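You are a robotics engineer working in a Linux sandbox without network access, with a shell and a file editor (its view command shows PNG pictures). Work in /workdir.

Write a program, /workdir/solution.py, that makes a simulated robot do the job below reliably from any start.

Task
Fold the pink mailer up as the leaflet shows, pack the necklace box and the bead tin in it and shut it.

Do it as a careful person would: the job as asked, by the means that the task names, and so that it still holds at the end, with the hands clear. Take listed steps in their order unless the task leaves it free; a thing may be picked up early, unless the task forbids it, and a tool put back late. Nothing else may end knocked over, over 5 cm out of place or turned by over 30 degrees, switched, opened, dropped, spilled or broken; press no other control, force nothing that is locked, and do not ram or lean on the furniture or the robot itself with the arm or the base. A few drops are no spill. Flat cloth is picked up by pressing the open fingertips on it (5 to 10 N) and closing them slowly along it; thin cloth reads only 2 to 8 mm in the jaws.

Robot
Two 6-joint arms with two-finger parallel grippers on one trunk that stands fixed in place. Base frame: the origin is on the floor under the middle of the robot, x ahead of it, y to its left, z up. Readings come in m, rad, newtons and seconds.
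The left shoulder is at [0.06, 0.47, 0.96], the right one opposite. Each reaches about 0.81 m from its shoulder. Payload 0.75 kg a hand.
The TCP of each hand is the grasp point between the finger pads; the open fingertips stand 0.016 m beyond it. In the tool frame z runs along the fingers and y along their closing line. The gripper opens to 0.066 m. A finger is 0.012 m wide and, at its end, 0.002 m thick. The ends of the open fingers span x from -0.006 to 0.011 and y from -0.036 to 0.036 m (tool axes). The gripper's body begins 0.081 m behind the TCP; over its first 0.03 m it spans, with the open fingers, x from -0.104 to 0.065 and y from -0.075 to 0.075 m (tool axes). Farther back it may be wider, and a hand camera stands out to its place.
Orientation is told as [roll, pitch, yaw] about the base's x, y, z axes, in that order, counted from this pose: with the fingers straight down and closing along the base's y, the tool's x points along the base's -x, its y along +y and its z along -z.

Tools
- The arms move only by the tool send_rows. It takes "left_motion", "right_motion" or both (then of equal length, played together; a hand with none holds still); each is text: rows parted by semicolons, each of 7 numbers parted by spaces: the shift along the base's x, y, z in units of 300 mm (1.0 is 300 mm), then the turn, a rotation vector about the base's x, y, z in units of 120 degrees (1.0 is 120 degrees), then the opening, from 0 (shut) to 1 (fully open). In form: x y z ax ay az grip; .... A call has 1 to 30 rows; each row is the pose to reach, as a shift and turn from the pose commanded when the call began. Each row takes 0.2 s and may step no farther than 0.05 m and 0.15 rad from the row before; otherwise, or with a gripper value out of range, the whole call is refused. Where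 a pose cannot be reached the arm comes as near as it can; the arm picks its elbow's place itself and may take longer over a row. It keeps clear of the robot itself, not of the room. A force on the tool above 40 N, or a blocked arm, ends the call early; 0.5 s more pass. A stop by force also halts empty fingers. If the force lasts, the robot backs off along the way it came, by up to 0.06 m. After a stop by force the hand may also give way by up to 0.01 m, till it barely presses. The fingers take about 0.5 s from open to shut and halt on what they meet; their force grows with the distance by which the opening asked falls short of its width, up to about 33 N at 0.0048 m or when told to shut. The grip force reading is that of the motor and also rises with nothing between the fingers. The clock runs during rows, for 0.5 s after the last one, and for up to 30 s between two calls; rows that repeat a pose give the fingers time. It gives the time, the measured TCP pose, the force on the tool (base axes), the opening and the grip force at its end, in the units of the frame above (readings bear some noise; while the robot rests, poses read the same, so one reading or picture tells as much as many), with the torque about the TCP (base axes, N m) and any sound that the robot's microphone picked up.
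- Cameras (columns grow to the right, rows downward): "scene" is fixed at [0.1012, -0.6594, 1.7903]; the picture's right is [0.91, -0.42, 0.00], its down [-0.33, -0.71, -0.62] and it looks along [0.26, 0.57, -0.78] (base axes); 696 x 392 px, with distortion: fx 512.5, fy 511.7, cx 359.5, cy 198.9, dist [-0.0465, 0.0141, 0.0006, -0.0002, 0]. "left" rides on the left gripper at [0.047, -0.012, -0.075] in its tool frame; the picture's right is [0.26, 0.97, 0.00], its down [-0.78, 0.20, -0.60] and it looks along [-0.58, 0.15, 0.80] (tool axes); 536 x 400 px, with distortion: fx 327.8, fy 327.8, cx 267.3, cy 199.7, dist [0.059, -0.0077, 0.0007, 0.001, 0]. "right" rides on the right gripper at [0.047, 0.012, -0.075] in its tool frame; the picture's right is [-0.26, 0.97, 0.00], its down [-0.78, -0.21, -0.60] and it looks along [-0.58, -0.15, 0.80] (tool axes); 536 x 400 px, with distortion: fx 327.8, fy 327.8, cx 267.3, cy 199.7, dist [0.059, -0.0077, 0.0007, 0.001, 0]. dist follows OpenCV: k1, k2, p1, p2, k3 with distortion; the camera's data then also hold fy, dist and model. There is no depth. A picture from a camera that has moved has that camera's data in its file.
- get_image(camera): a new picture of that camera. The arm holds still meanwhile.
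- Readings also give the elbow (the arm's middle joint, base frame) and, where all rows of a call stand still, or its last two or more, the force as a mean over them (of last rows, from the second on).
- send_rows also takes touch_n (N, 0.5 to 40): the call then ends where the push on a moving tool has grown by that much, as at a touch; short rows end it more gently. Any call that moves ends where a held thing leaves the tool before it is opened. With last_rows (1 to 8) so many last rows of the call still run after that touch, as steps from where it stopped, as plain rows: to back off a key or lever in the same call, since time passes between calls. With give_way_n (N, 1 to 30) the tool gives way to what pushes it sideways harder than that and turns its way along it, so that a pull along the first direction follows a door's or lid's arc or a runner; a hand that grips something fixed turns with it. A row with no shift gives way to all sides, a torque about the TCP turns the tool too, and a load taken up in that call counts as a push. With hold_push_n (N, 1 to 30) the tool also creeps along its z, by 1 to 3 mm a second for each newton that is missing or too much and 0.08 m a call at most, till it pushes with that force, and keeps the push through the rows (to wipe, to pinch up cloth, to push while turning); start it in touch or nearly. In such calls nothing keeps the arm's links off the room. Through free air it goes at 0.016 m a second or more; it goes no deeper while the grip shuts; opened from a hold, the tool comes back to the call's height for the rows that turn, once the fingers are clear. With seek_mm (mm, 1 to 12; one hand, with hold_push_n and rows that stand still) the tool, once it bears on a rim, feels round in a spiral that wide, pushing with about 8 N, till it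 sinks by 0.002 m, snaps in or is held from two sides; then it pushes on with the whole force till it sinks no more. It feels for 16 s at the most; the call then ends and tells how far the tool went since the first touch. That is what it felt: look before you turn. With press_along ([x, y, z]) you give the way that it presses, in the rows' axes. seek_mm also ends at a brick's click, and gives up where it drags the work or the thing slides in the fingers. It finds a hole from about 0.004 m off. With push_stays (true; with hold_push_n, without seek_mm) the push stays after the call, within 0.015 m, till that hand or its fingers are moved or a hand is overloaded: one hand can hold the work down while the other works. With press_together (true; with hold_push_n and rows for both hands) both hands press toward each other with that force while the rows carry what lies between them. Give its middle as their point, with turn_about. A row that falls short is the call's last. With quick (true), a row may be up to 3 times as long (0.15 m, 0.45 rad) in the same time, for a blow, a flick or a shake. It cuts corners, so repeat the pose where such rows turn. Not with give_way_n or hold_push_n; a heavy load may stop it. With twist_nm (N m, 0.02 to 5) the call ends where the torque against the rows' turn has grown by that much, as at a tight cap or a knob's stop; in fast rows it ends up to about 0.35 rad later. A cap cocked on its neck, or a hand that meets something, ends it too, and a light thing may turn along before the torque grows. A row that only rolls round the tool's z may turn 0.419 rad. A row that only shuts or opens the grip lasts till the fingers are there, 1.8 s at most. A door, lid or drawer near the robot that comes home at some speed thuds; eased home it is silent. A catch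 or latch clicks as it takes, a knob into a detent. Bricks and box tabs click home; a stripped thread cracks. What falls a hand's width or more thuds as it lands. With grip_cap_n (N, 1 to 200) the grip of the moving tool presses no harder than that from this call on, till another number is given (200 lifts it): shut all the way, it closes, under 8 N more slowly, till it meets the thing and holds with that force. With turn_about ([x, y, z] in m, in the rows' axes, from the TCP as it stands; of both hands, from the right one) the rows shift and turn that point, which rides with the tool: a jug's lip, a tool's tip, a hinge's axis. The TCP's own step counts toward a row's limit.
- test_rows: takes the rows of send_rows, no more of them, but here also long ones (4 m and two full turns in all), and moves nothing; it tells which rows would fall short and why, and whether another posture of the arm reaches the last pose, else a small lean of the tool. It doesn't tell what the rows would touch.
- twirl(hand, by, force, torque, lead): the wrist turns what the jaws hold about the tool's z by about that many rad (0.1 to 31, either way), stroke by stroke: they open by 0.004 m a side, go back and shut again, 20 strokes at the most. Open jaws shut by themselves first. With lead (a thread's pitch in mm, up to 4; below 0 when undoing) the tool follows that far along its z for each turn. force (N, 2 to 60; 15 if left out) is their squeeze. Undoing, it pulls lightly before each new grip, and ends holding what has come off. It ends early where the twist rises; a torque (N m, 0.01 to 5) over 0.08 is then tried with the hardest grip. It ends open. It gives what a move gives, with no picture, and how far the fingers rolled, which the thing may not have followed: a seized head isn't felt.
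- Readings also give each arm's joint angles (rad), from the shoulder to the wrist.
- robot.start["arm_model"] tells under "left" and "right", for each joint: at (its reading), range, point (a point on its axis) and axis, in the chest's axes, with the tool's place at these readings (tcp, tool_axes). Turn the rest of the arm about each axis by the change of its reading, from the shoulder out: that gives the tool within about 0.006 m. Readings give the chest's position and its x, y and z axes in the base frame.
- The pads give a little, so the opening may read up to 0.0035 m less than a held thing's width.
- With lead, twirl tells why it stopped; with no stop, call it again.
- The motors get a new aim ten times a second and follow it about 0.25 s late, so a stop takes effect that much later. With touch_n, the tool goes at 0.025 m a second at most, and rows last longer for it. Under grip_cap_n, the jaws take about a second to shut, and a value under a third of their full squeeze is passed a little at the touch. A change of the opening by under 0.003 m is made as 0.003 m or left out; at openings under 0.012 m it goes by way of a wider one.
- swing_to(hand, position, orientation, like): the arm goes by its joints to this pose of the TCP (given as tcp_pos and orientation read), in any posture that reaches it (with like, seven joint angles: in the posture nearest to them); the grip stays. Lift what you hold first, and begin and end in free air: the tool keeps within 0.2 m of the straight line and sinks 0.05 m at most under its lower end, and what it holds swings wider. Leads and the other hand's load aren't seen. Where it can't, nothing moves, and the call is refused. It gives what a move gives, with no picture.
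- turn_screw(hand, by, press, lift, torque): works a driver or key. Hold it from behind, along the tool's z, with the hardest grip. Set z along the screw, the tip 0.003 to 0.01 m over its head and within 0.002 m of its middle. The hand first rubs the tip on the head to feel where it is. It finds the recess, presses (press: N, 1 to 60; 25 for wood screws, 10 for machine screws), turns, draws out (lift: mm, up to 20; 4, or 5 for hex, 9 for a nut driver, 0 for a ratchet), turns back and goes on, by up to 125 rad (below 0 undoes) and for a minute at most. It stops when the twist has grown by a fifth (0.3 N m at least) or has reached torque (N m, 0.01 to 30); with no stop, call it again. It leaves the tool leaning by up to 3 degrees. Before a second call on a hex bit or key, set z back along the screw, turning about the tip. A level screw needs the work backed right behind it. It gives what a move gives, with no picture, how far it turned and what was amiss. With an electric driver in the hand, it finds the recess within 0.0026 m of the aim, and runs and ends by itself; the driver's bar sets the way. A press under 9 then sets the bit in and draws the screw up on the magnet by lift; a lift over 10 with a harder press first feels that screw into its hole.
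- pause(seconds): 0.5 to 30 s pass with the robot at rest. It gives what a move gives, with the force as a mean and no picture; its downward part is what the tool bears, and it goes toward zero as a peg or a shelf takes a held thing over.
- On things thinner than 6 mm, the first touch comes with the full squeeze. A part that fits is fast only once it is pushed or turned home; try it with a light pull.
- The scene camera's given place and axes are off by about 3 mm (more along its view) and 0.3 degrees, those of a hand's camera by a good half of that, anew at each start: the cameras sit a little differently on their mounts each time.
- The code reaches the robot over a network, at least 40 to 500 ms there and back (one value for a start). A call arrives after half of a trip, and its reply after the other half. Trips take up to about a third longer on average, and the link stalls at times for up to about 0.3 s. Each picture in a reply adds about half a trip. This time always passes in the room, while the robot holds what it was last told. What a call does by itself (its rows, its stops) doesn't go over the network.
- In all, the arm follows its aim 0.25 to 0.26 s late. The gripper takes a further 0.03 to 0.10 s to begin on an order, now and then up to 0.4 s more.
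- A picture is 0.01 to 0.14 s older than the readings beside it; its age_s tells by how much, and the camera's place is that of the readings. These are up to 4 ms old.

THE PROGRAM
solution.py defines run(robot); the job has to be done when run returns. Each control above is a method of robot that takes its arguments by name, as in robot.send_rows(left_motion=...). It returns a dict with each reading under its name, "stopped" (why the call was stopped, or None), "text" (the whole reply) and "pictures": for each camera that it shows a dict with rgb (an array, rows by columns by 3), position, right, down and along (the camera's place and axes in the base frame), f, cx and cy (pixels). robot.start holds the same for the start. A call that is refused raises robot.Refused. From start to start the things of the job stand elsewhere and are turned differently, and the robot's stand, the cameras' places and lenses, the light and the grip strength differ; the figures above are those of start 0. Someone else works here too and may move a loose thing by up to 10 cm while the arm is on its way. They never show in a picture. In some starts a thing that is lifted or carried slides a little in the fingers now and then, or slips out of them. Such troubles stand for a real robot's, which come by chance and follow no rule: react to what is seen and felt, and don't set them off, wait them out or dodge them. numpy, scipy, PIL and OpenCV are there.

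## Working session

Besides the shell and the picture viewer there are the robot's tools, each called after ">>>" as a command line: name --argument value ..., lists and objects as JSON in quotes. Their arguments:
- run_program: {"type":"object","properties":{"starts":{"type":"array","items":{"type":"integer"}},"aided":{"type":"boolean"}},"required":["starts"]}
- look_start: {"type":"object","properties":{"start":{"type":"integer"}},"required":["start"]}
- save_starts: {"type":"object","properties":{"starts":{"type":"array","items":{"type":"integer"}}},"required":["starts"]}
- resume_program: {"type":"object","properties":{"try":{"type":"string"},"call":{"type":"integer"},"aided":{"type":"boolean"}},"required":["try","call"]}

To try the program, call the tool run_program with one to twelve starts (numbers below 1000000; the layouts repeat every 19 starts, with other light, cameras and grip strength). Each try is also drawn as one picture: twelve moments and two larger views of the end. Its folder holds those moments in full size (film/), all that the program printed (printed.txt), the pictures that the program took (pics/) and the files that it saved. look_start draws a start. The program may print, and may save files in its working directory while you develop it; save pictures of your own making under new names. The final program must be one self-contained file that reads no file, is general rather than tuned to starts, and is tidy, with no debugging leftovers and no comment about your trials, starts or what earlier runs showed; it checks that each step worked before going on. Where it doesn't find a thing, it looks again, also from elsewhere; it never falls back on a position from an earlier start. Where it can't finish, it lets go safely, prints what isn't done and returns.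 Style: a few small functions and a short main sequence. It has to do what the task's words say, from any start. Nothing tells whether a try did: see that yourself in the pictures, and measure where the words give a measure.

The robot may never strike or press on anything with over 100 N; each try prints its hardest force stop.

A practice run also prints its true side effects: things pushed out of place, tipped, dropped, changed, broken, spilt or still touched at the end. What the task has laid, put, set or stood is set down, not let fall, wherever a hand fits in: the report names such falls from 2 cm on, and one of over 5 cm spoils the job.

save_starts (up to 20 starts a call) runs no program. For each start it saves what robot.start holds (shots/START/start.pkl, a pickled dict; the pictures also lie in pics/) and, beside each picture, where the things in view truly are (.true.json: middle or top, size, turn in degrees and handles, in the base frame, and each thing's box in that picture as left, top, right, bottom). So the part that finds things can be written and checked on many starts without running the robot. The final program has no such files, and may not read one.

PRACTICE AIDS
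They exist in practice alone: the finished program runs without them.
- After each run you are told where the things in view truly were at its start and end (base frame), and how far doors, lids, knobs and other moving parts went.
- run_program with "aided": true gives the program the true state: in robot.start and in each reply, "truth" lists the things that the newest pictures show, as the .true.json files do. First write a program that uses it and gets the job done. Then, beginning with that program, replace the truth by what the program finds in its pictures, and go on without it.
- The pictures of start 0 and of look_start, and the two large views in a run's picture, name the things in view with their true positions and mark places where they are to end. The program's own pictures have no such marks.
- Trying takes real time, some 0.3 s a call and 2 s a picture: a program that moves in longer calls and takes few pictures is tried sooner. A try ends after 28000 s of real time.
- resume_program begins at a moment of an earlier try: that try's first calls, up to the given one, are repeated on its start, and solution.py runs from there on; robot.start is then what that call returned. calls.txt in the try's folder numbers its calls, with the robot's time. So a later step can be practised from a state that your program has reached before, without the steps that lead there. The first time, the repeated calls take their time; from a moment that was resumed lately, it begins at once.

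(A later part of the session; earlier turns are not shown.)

```bash
cd /workdir; sed -n 1,620p solution.py
```

```text
"""Folds a roll-end mailer from its flat blank, packs the necklace box and the bead tin, and shuts it.

Lengths are in mm and forces in N. Joint angles are in rad, all other angles in degrees.
"""
import re
from contextlib import suppress
from itertools import product, repeat as repeated

import cv2
import numpy as np
from scipy.spatial.transform import Rotation


class Unfinished(Exception):
    """A step could not be done."""


# ------------------------------------------------------------------ geometry

TABLE = 740.0
ALONG, ACROSS, UP = np.eye(3)
DOWN_TOOL = np.diag([-1.0, 1.0, -1.0])


def unit(v):
    return np.asarray(v, float) / np.linalg.norm(v)


def rot(vec):
    return cv2.Rodrigues(np.asarray(vec, float))[0]


def turn(axis, deg):
    return rot(np.radians(deg) * unit(axis))


def turn_between(A, B):
    return Rotation.from_matrix(B[:3, :3] @ A[:3, :3].T).as_rotvec()


def frame(R=np.eye(3), p=(0, 0, 0)):
    T = np.zeros(R.shape[:-2] + (4, 4))
    T[..., :3, :3], T[..., :3, 3], T[..., 3, 3] = R, p, 1
    return T


def on_table(x, y, yaw, height=0):
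    return frame(turn(UP, yaw), (x, y, TABLE + height))


def inv(T):
    return np.linalg.inv(T)


def apply(T, P):
    """Moves points by a pose, or by each of a stack of poses."""
    P = np.asarray(P, float)
    return P @ np.swapaxes(T[..., :3, :3], -1, -2) + (T[..., :3, 3] if P.ndim == 1 else T[..., None, :3, 3])


def shifted(T, by):
    return frame(p=by) @ T


def backed(T, by):
    return T @ frame(p=(0, 0, -by))


def blend(A, B, t):
    return frame(rot(t * turn_between(A, B)) @ A[:3, :3], A[:3, 3] + t * (B[:3, 3] - A[:3, 3]))


def lean(azimuth, tilt, roll=0):
    """Fingers point down, leaning by tilt towards azimuth. At roll 0 they close level, the camera underneath."""
    return turn(UP, azimuth) @ turn(ACROSS, -tilt) @ turn(UP, roll) @ DOWN_TOOL


def placed(R, point, local):
    """The pose of orientation R that puts its point `local` at `point`."""
    return frame(R, np.asarray(point, float) - R @ np.asarray(local, float))


def lattice(low, high, n):
    return np.array(list(product(*np.linspace(low, high, n).T)))


LEANS = np.array([lean(az, tilt, roll - az)
                  for tilt in (12, 24, 34, 44, 54) for az in range(-180, 180, 15) for roll in range(-180, 180, 20)])


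# ------------------------------------------------------------------ the arms

UPPER_ARM, FOREARM, HAND, JAWS = np.array([59.6, 0.0, 300.0]), 300.0, 199.8, 66.0
UPPER_LEN, UPPER_SKEW = np.linalg.norm(UPPER_ARM), np.arctan2(59.6, 300.0)
Q_LOW = np.array([-2.95, -1.75, UPPER_SKEW + 0.25, -2.95, 0.1, -2.9])
Q_HIGH = np.array([2.95, 1.18, 3.0, 2.95, 2.1, 2.9])
STIFFNESS = np.array([80, 280, 220, 60, 40, 12.0]) * 1e3
FRICTION = np.array([0.0045, 0.011, 0.006, 0.003, 0.002, 0.004])
TIP = np.array([4.0, 0.0, 15.0])
# Behind the fingers the hand is made of boxes (tool frame): rail, two cameras, wrist.
BODY = np.array([[(-35, -75, -105), (22, 75, -81)], [(-105, -23, -140), (-30, 23, -90)],
                 [(30, -26, -100), (65, 26, -68)], [(-32, -35, -230), (32, 35, -100)]])
BODY_CORNERS = np.vstack([lattice(*box, 2) for box in BODY])
# The hands work between the robot's own stand and the back of the table.
STAND_X, STAND_Z, BACK_X, BACK_Z = 180.0, 842.0, 640.0, 1010.0
STAND = np.array([(STAND_X, y, STAND_Z) for y in range(-500, 600, 18)]
                 + [(60 + 100 * np.cos(a), y + 100 * np.sin(a), z)  # the feet of the arms
                    for y in (470, -470) for a in np.radians(range(-110, 111, 20)) for z in (860, 900, 940, 980)])


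def fingertip(side, gap=JAWS):
    return TIP + side * gap / 2 * ACROSS


def finger_points(side, gap):
    """Points all over one finger, which thickens towards its root."""
    return np.array([(x, side * (gap / 2 + y), 15 - k) for k in range(0, 91, 15) for c in [min(k, 57)]
                     for x in (-1 - 0.4 * c, 9 + 0.23 * c) for y in (0, 2 + 0.48 * c)])


def shoulder(side):
    return np.array([60.0, 470.0 * side, 960.0])


def forward(side, q):
    upper = rot(-side * q[0] * UP) @ rot(q[1] * ACROSS)
    fore = upper @ rot(q[2] * ACROSS)
    R = fore @ rot(-side * q[3] * UP) @ rot(q[4] * ACROSS) @ rot(-side * q[5] * UP)
    return frame(R, shoulder(side) + upper @ UPPER_ARM + fore[:, 2] * FOREARM + R[:, 2] * HAND)


def joints_for(side, T):
    """The joint angles for a pose, or for a stack of poses. Out of reach, the elbow angle turns negative."""
    x, y, z = np.moveaxis(T[..., :3, 3] - T[..., :3, 2] * HAND - shoulder(side), -1, 0)
    waist = np.arctan2(y, x)
    c = (x * x + y * y + z * z - UPPER_LEN ** 2 - FOREARM ** 2) / (2 * UPPER_LEN * FOREARM)
    bend = np.arccos(np.clip(c, -1, 1))
    lift = np.arctan2(np.hypot(x, y), z) - np.arctan2(FOREARM * np.sin(bend), UPPER_LEN + FOREARM * np.cos(bend))
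    fore = Rotation.from_euler("ZY", np.stack([waist, lift + bend], -1).reshape(-1, 2)).inv().as_matrix()
    W = fore.reshape(T[..., :3, :3].shape) @ T[..., :3, :3]
    return np.stack([-side * waist, lift - UPPER_SKEW, bend + UPPER_SKEW - 5 * np.maximum(c - 1, 0),
                     -side * np.arctan2(W[..., 1, 2], W[..., 0, 2]), np.arccos(np.clip(W[..., 2, 2], -1, 1)),
                     -side * np.arctan2(W[..., 2, 1], -W[..., 2, 0])], -1)


def slack(q):
    return np.minimum(q - Q_LOW, Q_HIGH - q).min(-1)


def sag(q):
    fore = FOREARM * np.sin(q[1] + q[2])
    return np.array([0, 42e-6 * (UPPER_LEN * np.sin(q[1] + UPPER_SKEW) + fore), 36e-6 * fore, 0, 0, 0])


def tool_axes(T, points):
    return np.moveaxis(apply(inv(T), points).astype(np.float32), -1, 0)


def finger_room(T, points, gap=0):
    """How far the fingers keep from the points."""
    x, y, z = tool_axes(T, points)
    k = np.clip(15 - z, 0, 57)
    return np.max([np.abs(y) - gap / 2 - 2 - 0.46 * k, x - 9 - 0.21 * k, -1 - 0.37 * k - x, z - 15, -81 - z], 0).min(-1)


def body_room(T, points):
    """How far the rest of the hand keeps from the points, the table and the ends of the work space."""
    P = tool_axes(T, np.vstack([points, STAND]))
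    rooms = [np.max([np.maximum(a - p, p - b) for p, a, b in zip(P, *box.tolist())], 0).min(-1) for box in BODY]
    x, _, z = np.moveaxis(apply(T, BODY_CORNERS), -1, 0)
    walls = np.min([z - TABLE, np.maximum(x - STAND_X, z - STAND_Z), np.maximum(BACK_X - x, z - BACK_Z)], 0)
    return np.min(rooms + [walls.min(-1)], 0)


def clearance(T, points, gap):
    return np.min([finger_room(T, points, gap), body_room(T, points), T[..., 2, 3] - TABLE - 15], 0)


def short(have, want):
    return np.maximum(0, want - have)


def strain(side, T, points, gap=0):
    """The cost of poses: it grows as the joints near their limits and the hand nears the points."""
    s, b = slack(joints_for(side, T)), body_room(T, points)
    return (300 * short(s, 0.3) ** 2 + 1000 * short(s, 0.05) + short(b, 25) ** 2 / 40 + 5 * short(b, 6)
            + short(finger_room(T, points, gap), 8) ** 2 / 8)


class Arm:
    """One arm, steered by where its tool truly is: joint offsets, sag and friction are made up for."""

    def __init__(self, robot, name):
        self.robot, self.name, self.side = robot, name, 1 if name == "left" else -1
        self.offset, self.drag, self.load = np.zeros((3, 6))
        self.grip, self.push, self.contact, self.clicks, self.other = 1.0, np.zeros(3), TIP, 0, None
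        self.take(robot.start)
        self.resync()
        self.forget_lag()
        self.mount = inv(self.read) @ camera_pose(robot.start["pictures"][name])

    def take(self, reply):
        R = Rotation.from_euler("xyz", reply[self.name + "_orientation"]).as_matrix() @ DOWN_TOOL
        self.read = frame(R, np.array(reply[self.name + "_tcp_pos"]) * 1e3)
        q, fine = np.delete(reply[self.name + "_joint angles"], 2), joints_for(self.side, self.read)
        self.q = (q + fine) / 2 if np.abs(fine - q).max() < 0.01 else q
        self.elbow, self.gap = np.array(reply[self.name + "_elbow"]) * 1e3, reply[self.name + "_finger_gap"] * 1e3

    def lose_track(self):
        """After a stop, rows count from where the tool was then: about the reading, less the sag since."""
        self.sent, self.adrift = forward(self.side, self.q - sag(self.q)), True

    def resync(self):
        self.lose_track()
        self.aim, self.q_aim = self.pose(), self.q + self.offset

    def set_offset(self, offset):
        self.q_aim = self.q_aim + offset - self.offset
        self.offset, self.aim = offset, forward(self.side, self.q_aim)

    def pose(self):
        return forward(self.side, self.q + self.offset)

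    def tip(self):
        return apply(self.pose(), self.contact)

    def parts(self):
        """Clouds of points, each of which fills a convex part of the hand or the forearm."""
        T = self.pose()
        spine = np.linspace(backed(T, HAND)[:3, 3], self.elbow, 8)
        hand = [lattice(*box, 4) for box in BODY] + [finger_points(side, self.gap) for side in (1, -1)]
        return [apply(T, P) for P in hand] + [(spine[:, None] + lattice([-32] * 3, [32] * 3, 2)).reshape(-1, 3)]

    def jacobian(self, q):
        here, *moved = [apply(forward(self.side, q + step), self.contact) for step in np.eye(7, 6, -1) * 1e-6]
        return (moved - here) / 1e-6

    def command(self, T, push):
        """The pose to ask for, so that the tool gets to T and pushes with that force."""
        q = joints_for(self.side, T)
        load = self.jacobian(q) @ push / STIFFNESS if push.any() else np.zeros(6)
        self.drag = np.clip(self.drag + (q + load - self.q_aim - self.load) / 0.0015, -1, 1)
        self.q_aim, self.load, self.aim, self.push = q, load, T, push
        return forward(self.side, q - self.offset - sag(q) + self.lag[:, 0] + self.drag * self.lag[:, 1] + load)

    def commands(self, way, step, swing):
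        """Cuts waypoints, each a pose or (pose, grip, push), into pairs of pose and grip."""
        for point in way:
            A, g0, f0 = self.aim, self.grip, self.push
            B, g, f = (point + (None,))[:3] if isinstance(point, tuple) else (point, None, None)
            g, f = g0 if g is None else g, f0 if f is None else np.array(f, float)
            n = max(np.linalg.norm(B[:3, 3] - A[:3, 3]) / step, np.linalg.norm(f - f0) / 3,
                    np.degrees(np.linalg.norm(turn_between(A, B))) / swing, 1)
            for t in np.linspace(0, 1, int(np.ceil(n - 1e-6)) + 1)[1:]:
                self.grip = g0 + (g - g0) * t
                yield self.command(blend(A, B, t), f0 + (f - f0) * t), self.grip

    def send(self, todo, **options):
        """Takes one call's worth of rows from the list and plays them."""
        start, rows = self.sent, []
        while todo and len(rows) < 30:
            T, grip = todo[0]
            n = max(np.linalg.norm(T[:3, 3] - self.sent[:3, 3]) / 46, np.linalg.norm(turn_between(self.sent, T)) / 0.14)
            self.sent = blend(self.sent, T, 1 / np.ceil(n)) if n > 1 else todo.pop(0)[0]
            rows.append((self.sent, grip))
        numbers = [[*(T[:3, 3] - start[:3, 3]) / 300, *turn_between(start, T) / np.radians(120), g] for T, g in rows]
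        text = ";".join(" ".join(f"{x:.5f}" for x in row) for row in numbers)
        reply = self.robot.send_rows(**{self.name + "_motion": text}, **options)
        self.take(reply)
        self.clicks += reply["text"].count("click")
        return reply, rows

    def wait(self, seconds):
        self.clicks += self.robot.pause(seconds=seconds)["text"].count("click")

    def go(self, *way, step=30, swing=6, **options):
        """Follows the waypoints and tells whether it got through. Card that springs off the fingers is no stop."""
        todo = list(self.commands(way, step, swing))
        while todo:
            reply, rows = self.send(todo, **options)
            if reply["stopped"]:
                self.other.push_again(reply)
            if "left the tool" in reply["text"]:
                self.lose_track()
                row = re.search(r"in row (\d+)", reply["text"])
                todo[:0] = rows[int(row[1]) - 1 if row else -1:]
            elif reply["stopped"] or "out of reach" in reply["text"]:
                self.resync()
                return False
        return True

    def push_again(self, reply):
        """A stop of either arm ends the push of both: takes it up again."""
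        self.take(reply)
        self.lose_track()
        if self.push.any():
            self.send([(self.command(self.aim, self.push), self.grip)])

    def forget_lag(self):
        self.lag = np.stack([np.zeros(6), FRICTION], 1)  # per joint: steady droop, friction
        self.lag_cov = np.array([np.diag([0.005, 0.3 * f]) ** 2 for f in FRICTION])

    def learn_lag(self):
        miss = np.clip(self.q_aim - self.offset - self.q, -0.02, 0.02)
        for j in np.flatnonzero(np.abs(self.drag) == 1):
            h, P = np.array([1.0, self.drag[j]]), self.lag_cov[j] + np.diag([0.002 ** 2, 0.0003 ** 2])
            gain = P @ h / (h @ P @ h + 0.0015 ** 2)
            self.lag[j] += gain * miss[j]
            self.lag_cov[j] = P - np.outer(gain, h @ P)

    def reach(self, *way, within=1.2, **options):
        """Goes through free air, then corrects until the contact point is where it should be."""
        through = self.go(*way, **options)
        for _ in range(3 * through):
            self.learn_lag()
            if np.linalg.norm(self.tip() - apply(self.aim, self.contact)) < within:
                break
            self.q_aim = self.q + self.offset
            self.go(self.aim)
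        return through

    def bear(self, force):
        """From a touch: stays where it has got to and presses down with this force."""
        self.aim = shifted(self.aim, UP * (self.tip() - apply(self.aim, self.contact)))
        self.q_aim = joints_for(self.side, self.aim)
        self.go((self.aim, None, -force * UP))

    def set_grip(self, grip, **options):
        """Moves the jaws and gives them time to get there."""
        self.go(*[(self.aim, grip)] * 6, **options)

    def let_go(self, grip=None, by=70):
        """Ends the push, opens the jaws and draws the fingers straight back."""
        self.go((self.aim, grip, (0, 0, 0)), grip_cap_n=200)
        self.go(backed(self.aim, by), step=15)

    def swing_to(self, T):
        """Moves by an absolute command, after which it is sure again what rows count from."""
        self.forget_lag()
        sent = self.command(T, np.zeros(3))
        angles = Rotation.from_matrix(sent[:3, :3] @ DOWN_TOOL).as_euler("xyz")
        self.take(self.robot.swing_to(hand=self.name, position=(sent[:3, 3] / 1e3).tolist(), orientation=angles.tolist(),
                                      like=np.insert(self.q_aim - self.offset, 2, 0).tolist()))
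        self.sent, self.adrift = sent, False

    def route(self, T, points):
        """The way to a pose, straight in the joints between two raised postures, that keeps best clear of the points."""
        def raised(q):
            A, (back, up) = forward(self.side, q), np.array([(70, 0), (0, 70), (90, 90), (0, 170), (120, 220)]).T
            poses = np.array([shifted(backed(A, b), u * UP) for b, u in zip(back, up)])
            return [q, *np.clip(joints_for(self.side, poses), Q_LOW + (0, 0, 0.3, 0, 0.2, 0), Q_HIGH)]

        def leg(a, b):
            return [forward(self.side, q) for q in np.linspace(a, b, int(np.abs(b - a).max() / 0.09) + 2)[1:]]

        def cost(a, b):
            return (1 + short(clearance(np.array(leg(a, b)), points, self.gap), 50) ** 2 / 20).sum()

        start, goal = self.q_aim, joints_for(self.side, T)
        outs, ins = [(cost(start, q), q) for q in raised(start)], [(cost(q, goal), q) for q in raised(goal)]
        _, a, b = min(((c + cost(a, b) + d, a, b) for c, a in outs for d, b in ins), key=lambda way: way[0])
        return leg(start, a) + leg(a, b) + leg(b, goal)


# ------------------------------------------------------------------ the mailer and the things to pack
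# The mailer's frame lies on the table under the middle of its base: u towards the lid, v to the left.

CARD = 2.8
BACK, FRONT, LEFT, RIGHT = 1, -1, 1, -1
WALL, HAND_NAME = {BACK: "back", FRONT: "front"}, {LEFT: "left", RIGHT: "right"}


def part(kind, side):
    return f"{HAND_NAME[side]}_{kind}"


def ear_of(end, side):
    return part(WALL[end] + "_ear", side)


def both_sides(half):
    return half + [(u, -v) for u, v in half[::-1]]


def both_ends(half):
    return half + [(-u, v) for u, v in half[::-1]]


def side_panels(side):
    def mirrored(outline, end=1):
        return [(u * end, v * side) for u, v in outline]

    ear = [(63.5, 95), (63.5, 152), (106, 152), (121.1, 127), (121.2, 95)]
    wing = [(126, 86.7), (129, 98.6), (134.5, 109), (144.2, 118.8), (158.3, 130.6), (178, 141), (217, 141), (236, 86.7)]
    inner = both_ends([(58, 168.2), (55, 229), (44, 229), (43, 231.3), (22, 231.3), (21, 229)])
    rows = [("front_ear", "front", mirrored(ear, FRONT)), ("back_ear", "back", mirrored(ear)),
            ("outer", "base", mirrored(both_ends([(62.3, 98.4), (62.3, 161.5)]))),
            ("top", part("outer", side), mirrored(both_ends([(58.2, 161.3), (58.2, 168.2)]))),
            ("inner", part("top", side), mirrored(inner)), ("wing", "lid", mirrored(wing))]
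    return {part(kind, side): (parent, (0, side), outline) for kind, parent, outline in rows}


# name: (parent, direction away from the crease, outline, which begins on the crease)
PANELS = {
    "base": (None, (1, 0), both_sides([(61.5, 98.4), (-61.5, 98.4)])),
    "front": ("base", (-1, 0), both_sides([(-61.5, 95), (-124, 95), (-124, 11), (-117, 8), (-113.5, 3)])),
    "back": ("base", (1, 0), both_sides([(61.5, 95), (124.3, 95)])),
    "lid": ("back", (1, 0), both_sides([(124.3, 86.7), (244, 86.7)])),
    "flap": ("lid", (1, 0), both_sides([(244, 83), (281, 82), (291, 79), (298, 72), (301, 62)])),
    **side_panels(LEFT), **side_panels(RIGHT),
}
CREASES = list(PANELS)[1:]
SLOTS = [[(a, s * 88.8), (b, s * 88.8), (b, s * 93.8), (a, s * 93.8)] for s in (1, -1) for a, b in ((20, 45), (-45, -20))]
BOX, TIN, BOARD = "necklace box", "bead tin", "board"
SIZE = {BOX: (95, 50, 20), TIN: (52, 52, 18), BOARD: (200, 140, 8)}


def panel_frames(fold):
    """For each panel, the motion from the flat blank to its folded place."""
    F = {"base": np.eye(4)}
    for name in CREASES:
        parent, (du, dv), outline = PANELS[name]
        hinge = (*outline[0], CARD / 2)
        F[name] = F[parent] @ placed(rot(np.radians(fold.get(name, 0.0)) * np.array([dv, -du, 0])), hinge, hinge)
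    return F


def rim_points(outline, step):
    P = np.array(outline, float)
    return np.vstack([np.linspace(a, b, int(np.linalg.norm(b - a) / step) + 1, endpoint=False)
                      for a, b in zip(P, np.roll(P, -1, 0))])


def panel_points(name, step, height=CARD / 2):
    P = np.array(PANELS[name][2], np.float32)
    grid = product(*[np.arange(a, b, step).tolist() for a, b in zip(P.min(0), P.max(0))])
    inside = [g for g in grid if cv2.pointPolygonTest(P, g, False) > 0]
    return np.insert(np.vstack(inside + [rim_points(P, step)]), 2, height, 1)


PANEL_POINTS = {name: panel_points(name, 14) for name in PANELS}


def mailer_points(fold, skip=()):
    return np.vstack([apply(F, PANEL_POINTS[name]) for name, F in panel_frames(fold).items() if name not in skip])


def thing_points(name, T):
    a, b, height = SIZE[name]
    return apply(T, [(x, y, height) for x, y in lattice((-a / 2, -b / 2), (a / 2, b / 2), a // 25 + 2)])


def strip_fold(side, outer, top):
    """The three panels of a side wall; the narrow top and the inner wall bend alike."""
    return {part("outer", side): outer, part("top", side): top, part("inner", side): top}


# ------------------------------------------------------------------ seeing
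# The mailer's state is one vector: x, y and yaw of its base, then the angle of each crease.

def camera_pose(pic):
    u, _, vt = np.linalg.svd(np.array([pic["right"], pic["down"], pic["along"]]).T)
    return frame(u @ vt, np.array(pic["position"]) * 1e3)


def project(lens, X):
    z = np.maximum(X[..., 2], 1.0)
    x, y = X[..., 0] / z, X[..., 1] / z
    k1, k2, p1, p2, k3 = lens["dist"]
    r2 = np.minimum(x * x + y * y, 2)
    d = 1 + r2 * (k1 + r2 * (k2 + r2 * k3))
    return np.stack([lens["f"] * (x * d + 2 * p1 * x * y + p2 * (r2 + 2 * x * x)) + lens["cx"],
                     lens["fy"] * (y * d + p1 * (r2 + 2 * y * y) + 2 * p2 * x * y) + lens["cy"]], -1)


def sample(image, pixels):
    """The image at these (fractional) pixels; zero beyond its border."""
    grid = pixels.reshape(len(pixels), -1, 2).astype(np.float32)
    return cv2.remap(image, grid, None, cv2.INTER_LINEAR).reshape(pixels.shape[:-1] + image.shape[2:])


def open_sight(arm, lens, camera, gap):
    """An image that is 1 where neither the arm's own fingers nor the other arm stand in the camera's way."""
    sight = np.ones(lens["rgb"].shape[:2], np.float32)
    fingers = [apply(inv(arm.mount), finger_points(side, gap)) for side in (1, -1)]
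    for X in fingers + [apply(inv(camera), P) for P in arm.other.parts()]:
        if (X[:, 2] > 8).any():
            hull = cv2.convexHull(project(lens, X[X[:, 2] > 8]).astype(np.int32))
            cv2.fillConvexPoly(sight, hull, 0)
    return cv2.erode(sight, np.ones((15, 15), np.uint8), borderValue=0)


def edge_model(step=6):
    """Points along the outlines: their panel, their place, the way into the card, and the crease they lie on, if any."""
    rows = []
    for name, outline, solid in [(name, PANELS[name][2], 1) for name in PANELS] + [("base", slot, -1) for slot in SLOTS]:
        P = np.array(outline, np.float32)
        sense = solid * np.sign(cv2.contourArea(P, True))
        for a, b in zip(P, np.roll(P, -1, 0)):
            n, d = int(np.linalg.norm(b - a) / step + 0.3), unit(b - a)
            on = [k for k, crease in enumerate(CREASES) for parent, out, line in [PANELS[crease]]
                  if name in (crease, parent) and np.abs((np.array([a, b]) - line[0]) @ out).max() < 0.5]
            rows += [(list(PANELS).index(name), *(a + (k + 0.5) / n * (b - a)), 0, -sense * d[1], sense * d[0], 0, (on + [-1])[0])
                     for k in range(n)]
    rows = np.array(rows)
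    return rows[:, 0].astype(int), rows[:, 1:4], rows[:, 4:7], rows[:, 7].astype(int)


def panel_map():
    """The flat blank as an image of panel numbers."""
    image = np.full((600, 700), 255, np.uint8)
    for k, (_, _, outline) in enumerate(PANELS.values()):
        cv2.fillPoly(image, [np.rint(np.array(outline) + 300).astype(np.int32)], k)
    return image


EDGE_PANEL, EDGE_AT, EDGE_INWARD, EDGE_CREASE = edge_model()
PANEL_MAP = panel_map()


def panel_poses(state):
    return on_table(*state[:3]) @ np.array(list(panel_frames(dict(zip(CREASES, state[3:]))).values()))


def carried(T, panel, P):
    """Each point moved by the pose of its panel."""
    T = np.take(T, panel, -3)
    return (T[..., :3, :3] * P[:, None]).sum(-1) + T[..., :3, 3]


def walled_in(state):
    """The edge points that a rolled side wall hides or blurs: those of its ears, its inner wall and its slots."""
    fold, hidden = dict(zip(CREASES, state[3:])), np.zeros(len(EDGE_AT), bool)
    for side in (LEFT, RIGHT):
        outer, top, inner = strip_fold(side, 0, 0)
        if fold[outer] > 75 and fold[top] + fold[inner] > 160:
            panels = [list(PANELS).index(name) for name in ("base", inner, ear_of(BACK, side), ear_of(FRONT, side))]
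            hidden |= np.isin(EDGE_PANEL, panels) & (EDGE_AT[:, 1] * side > 0)
    return hidden


def edges_in_sight(T, state, lens, sight, grazing=0.1):
    """For panel poses in the camera's frame: panel, place, pixel and outward normal of the edge points that show."""
    eyes = inv(T)[:, :3, 3]
    P = EDGE_AT + np.outer(eyes[EDGE_PANEL, 2] > CARD / 2, CARD * UP)
    ray = eyes[EDGE_PANEL] - P
    ridge = -np.sign(ray[:, 2]) * state[3:][EDGE_CREASE] > 25
    ok = (np.abs(ray[:, 2]) > grazing * np.linalg.norm(ray, axis=1)) & np.where(EDGE_CREASE < 0, ~walled_in(state), ridge)
    X = carried(T, EDGE_PANEL, P)
    pixel = project(lens, X)
    ok &= (X[:, 2] > 30) & (sample(sight, pixel) > 0.99)
    panel, P, inward, pixel = EDGE_PANEL[ok], P[ok], EDGE_INWARD[ok], pixel[ok]
    inside = carried(T, panel, P + 2.5 * inward)
    rays = apply(inv(T), inside) - eyes[:, None]
    share = (CARD / 2 - eyes[:, 2:]) / (rays[..., 2] + 1e-9)
    u, v = np.moveaxis(np.clip(eyes[:, None, :2] + share[..., None] * rays[..., :2] + 300.5, 0, (699, 599)).astype(int), -1, 0)
    ok = ~((share > 0) & (share < 0.997) & (PANEL_MAP[v, u] == np.arange(len(T))[:, None])).any(0)
    normal = (project(lens, carried(T, panel, P + np.cross(inward, UP))) - pixel) @ [[0, 1], [-1, 0]]
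    normal *= np.sign(((pixel - project(lens, inside)) * normal).sum(1))[:, None] / (np.linalg.norm(normal, axis=1)[:, None] + 1e-9)
    return panel[ok], P[ok], pixel[ok], normal[ok]


def slopes(nudged, edges, lens):
    """How far each edge point moves along its normal in each of a stack of slightly changed panel poses."""
    panel, P, pixel, normal = edges
    return ((project(lens, carried(nudged, panel, P)) - pixel) * normal).sum(-1).T


class View:
    """A picture from a hand camera, with what is needed to lay models over it."""

    def __init__(self, arm):
        self.arm, self.lens = arm, arm.robot.get_image(camera=arm.name)["pictures"][arm.name]
        self.q = joints_for(arm.side, camera_pose(self.lens) @ inv(arm.mount))
        self.camera = forward(arm.side, self.q + arm.offset) @ arm.mount
        self.sight = open_sight(arm, self.lens, self.camera, arm.gap)
        self.prepare()

    def prepare(self):
        rgb = cv2.GaussianBlur(self.lens["rgb"].astype(np.float32), (0, 0), 0.7)
        self.logs = np.log(rgb + 14)
        r, g, b = np.moveaxis(self.logs, -1, 0)
        glare = np.clip((262 - rgb[..., 1]) / 90, 0.15, 1)
        blown, lit = np.clip((rgb.min(-1) - 228) / 20, 0, 0.8), np.clip((rgb[..., 0] - 24) / 22, 0, 1)
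        pink = np.clip(np.minimum(r + b - 2 * g, 2.5 * (r - g)) / glare / 0.3, blown, 1)
        self.pink, self.tones = pink * lit, np.dstack([(r + b - 2 * g) / glare, (r + g + b) / 3])
        self.odds = cv2.resize((2 * pink - 1) * lit * self.sight, None, fx=0.25, fy=0.25, interpolation=cv2.INTER_AREA)

    def eye(self, trim, wobble):
        """From the base frame into the camera's, given the arm's trim and this one picture's own error."""
        return inv(forward(self.arm.side, self.q + trim[:6]) @ self.arm.mount @ frame(rot(wobble[3:]), trim[6:] + wobble[:3]))

    def cover(self, corners):
        """For each set of panel corners in the camera's frame: how much more pink than other they would cover."""
        scores, mask = [], np.zeros(self.odds.shape, np.uint8)
        for pixels in np.rint(project(self.lens, corners) * 4 - 6).astype(np.int32):
            mask[:] = 0
            for a, b in zip(CORNER_SPLIT, CORNER_SPLIT[1:]):
                cv2.fillConvexPoly(mask, pixels[a:b], 1, shift=4)
            scores.append(float((self.odds * mask).sum()))
        return np.array(scores)

    def contrast(self, pixel, normal, along):
        """How much it looks like the card's edge at these distances along the normals."""
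        at = pixel[:, None] + normal[:, None] * along[:, None]
        step = normal[:, None] * 1.2
        d = sample(self.tones, at - step) - sample(self.tones, at + step)
        strength = np.hypot(np.maximum(d[..., 0], 0), d[..., 1])
        return strength * sample(self.pink, at - 2.5 * step) * (sample(self.sight, at) > 0.99)

    def edge_offsets(self, edges, span):
        """How far along its normal each edge point finds an edge in the picture, and how clearly."""
        along = np.arange(-span - 1, span + 1.1, 0.5)
        strength = self.contrast(*edges[2:], along)
        a, b, c = strength[:, :-2], strength[:, 1:-1], strength[:, 2:]
        merit = np.tanh(b / 0.2) * ((b >= a) & (b > c)) * (1 - 0.5 * (along[1:-1] / span) ** 2)
        i, k = np.arange(len(b)), merit.argmax(1)
        a, b, c = a[i, k], b[i, k], c[i, k]
        return along[k + 1] + 0.25 * np.clip((c - a) / (2 * b - a - c + 1e-6), -1, 1), np.clip(merit[i, k], 0, 1) ** 2
```

```bash
cd /workdir; sed -n 14,24p runs/083_start89/dev.txt | cut -c1-260; echo; sed -n 1,12p runs/083_start578658/dev.txt | cut -c1-260; echo; sed -n 158,165p runs/083_start89/calls.txt | cut -c1-260; echo; sed -n 60,68p runs/083_start578658/calls.txt | cut -c1-260
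```

```text
   see #98 l1 M316,291,3 e[2.4 0.4 0.6]  
raise_end_wall #98 t185 1
pry #98 t185 left left_back_ear (82, 152)
   see #130 l1 M317,290,3 e[ 2.8 -0.4  0.2] Lbe:16(17) 
   see #154 l2 M316,290,3 e[1.5 0.6 0.3] back:86(86) Lbe:3(5) Rbe:-10(-10) 
== stage 2 the front wall #156 t325 real433
drag #156 t325 (422, 130, -3)
   !! 162 ['stopped in row 4 (left hand): the force on the tool passed its limit at 40 N (the readings are from after the stop); the commanded pose is now the mea']
   touch left miss -0.4
   see #171 l1 M417,310,-1 plan[ 6.  7. -3.] e[1.8 0.5 0.3]  
hold_flat #171 t352 (-25, -200)

== stage 0 finding the things #0 t0 real0
   calib #3 True M[346. 279.  18.] e[-3.4 -7.6  0.3]
   calib #48 True M[346. 279.  18.] e[1.4 1.7 0.2]
   spot #53 board True [408. -49. 740.] [ 0.4 -0.3  0. ] -2
   spot #56 board True [408. -49. 740.] [ 0.4 -0.3  0. ] -2
== stage 1 the back wall #56 t109 real109
drag #56 t109 (320, 130, 0)
   touch left miss -0.2
   !! 65 ['stopped in row 17 (left hand): the force on the tool passed its limit at 40 N (the readings are from after the stop); the commanded pose is now the me']
   see #73 l1 M338,352,8 plan[-15.  88.  -8.] e[-0.3  3.  -0.3]  AGAIN
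   see #77 l2 M338,352,8 e[ 0.2  2.5 -0.1]  
   touch left miss 0.5

158 333.0 s send_rows
159 333.8 s send_rows
160 333.8 s get_image
161 335.5 s send_rows
162 337.3 s send_rows
163 338.7 s send_rows
164 342.7 s send_rows
165 344.5 s send_rows

60 114.9 s send_rows
61 115.8 s send_rows
62 116.6 s send_rows
63 118.0 s send_rows
64 119.3 s send_rows
65 123.2 s send_rows
66 125.0 s send_rows
67 130.2 s send_rows
68 131.0 s send_rows
```

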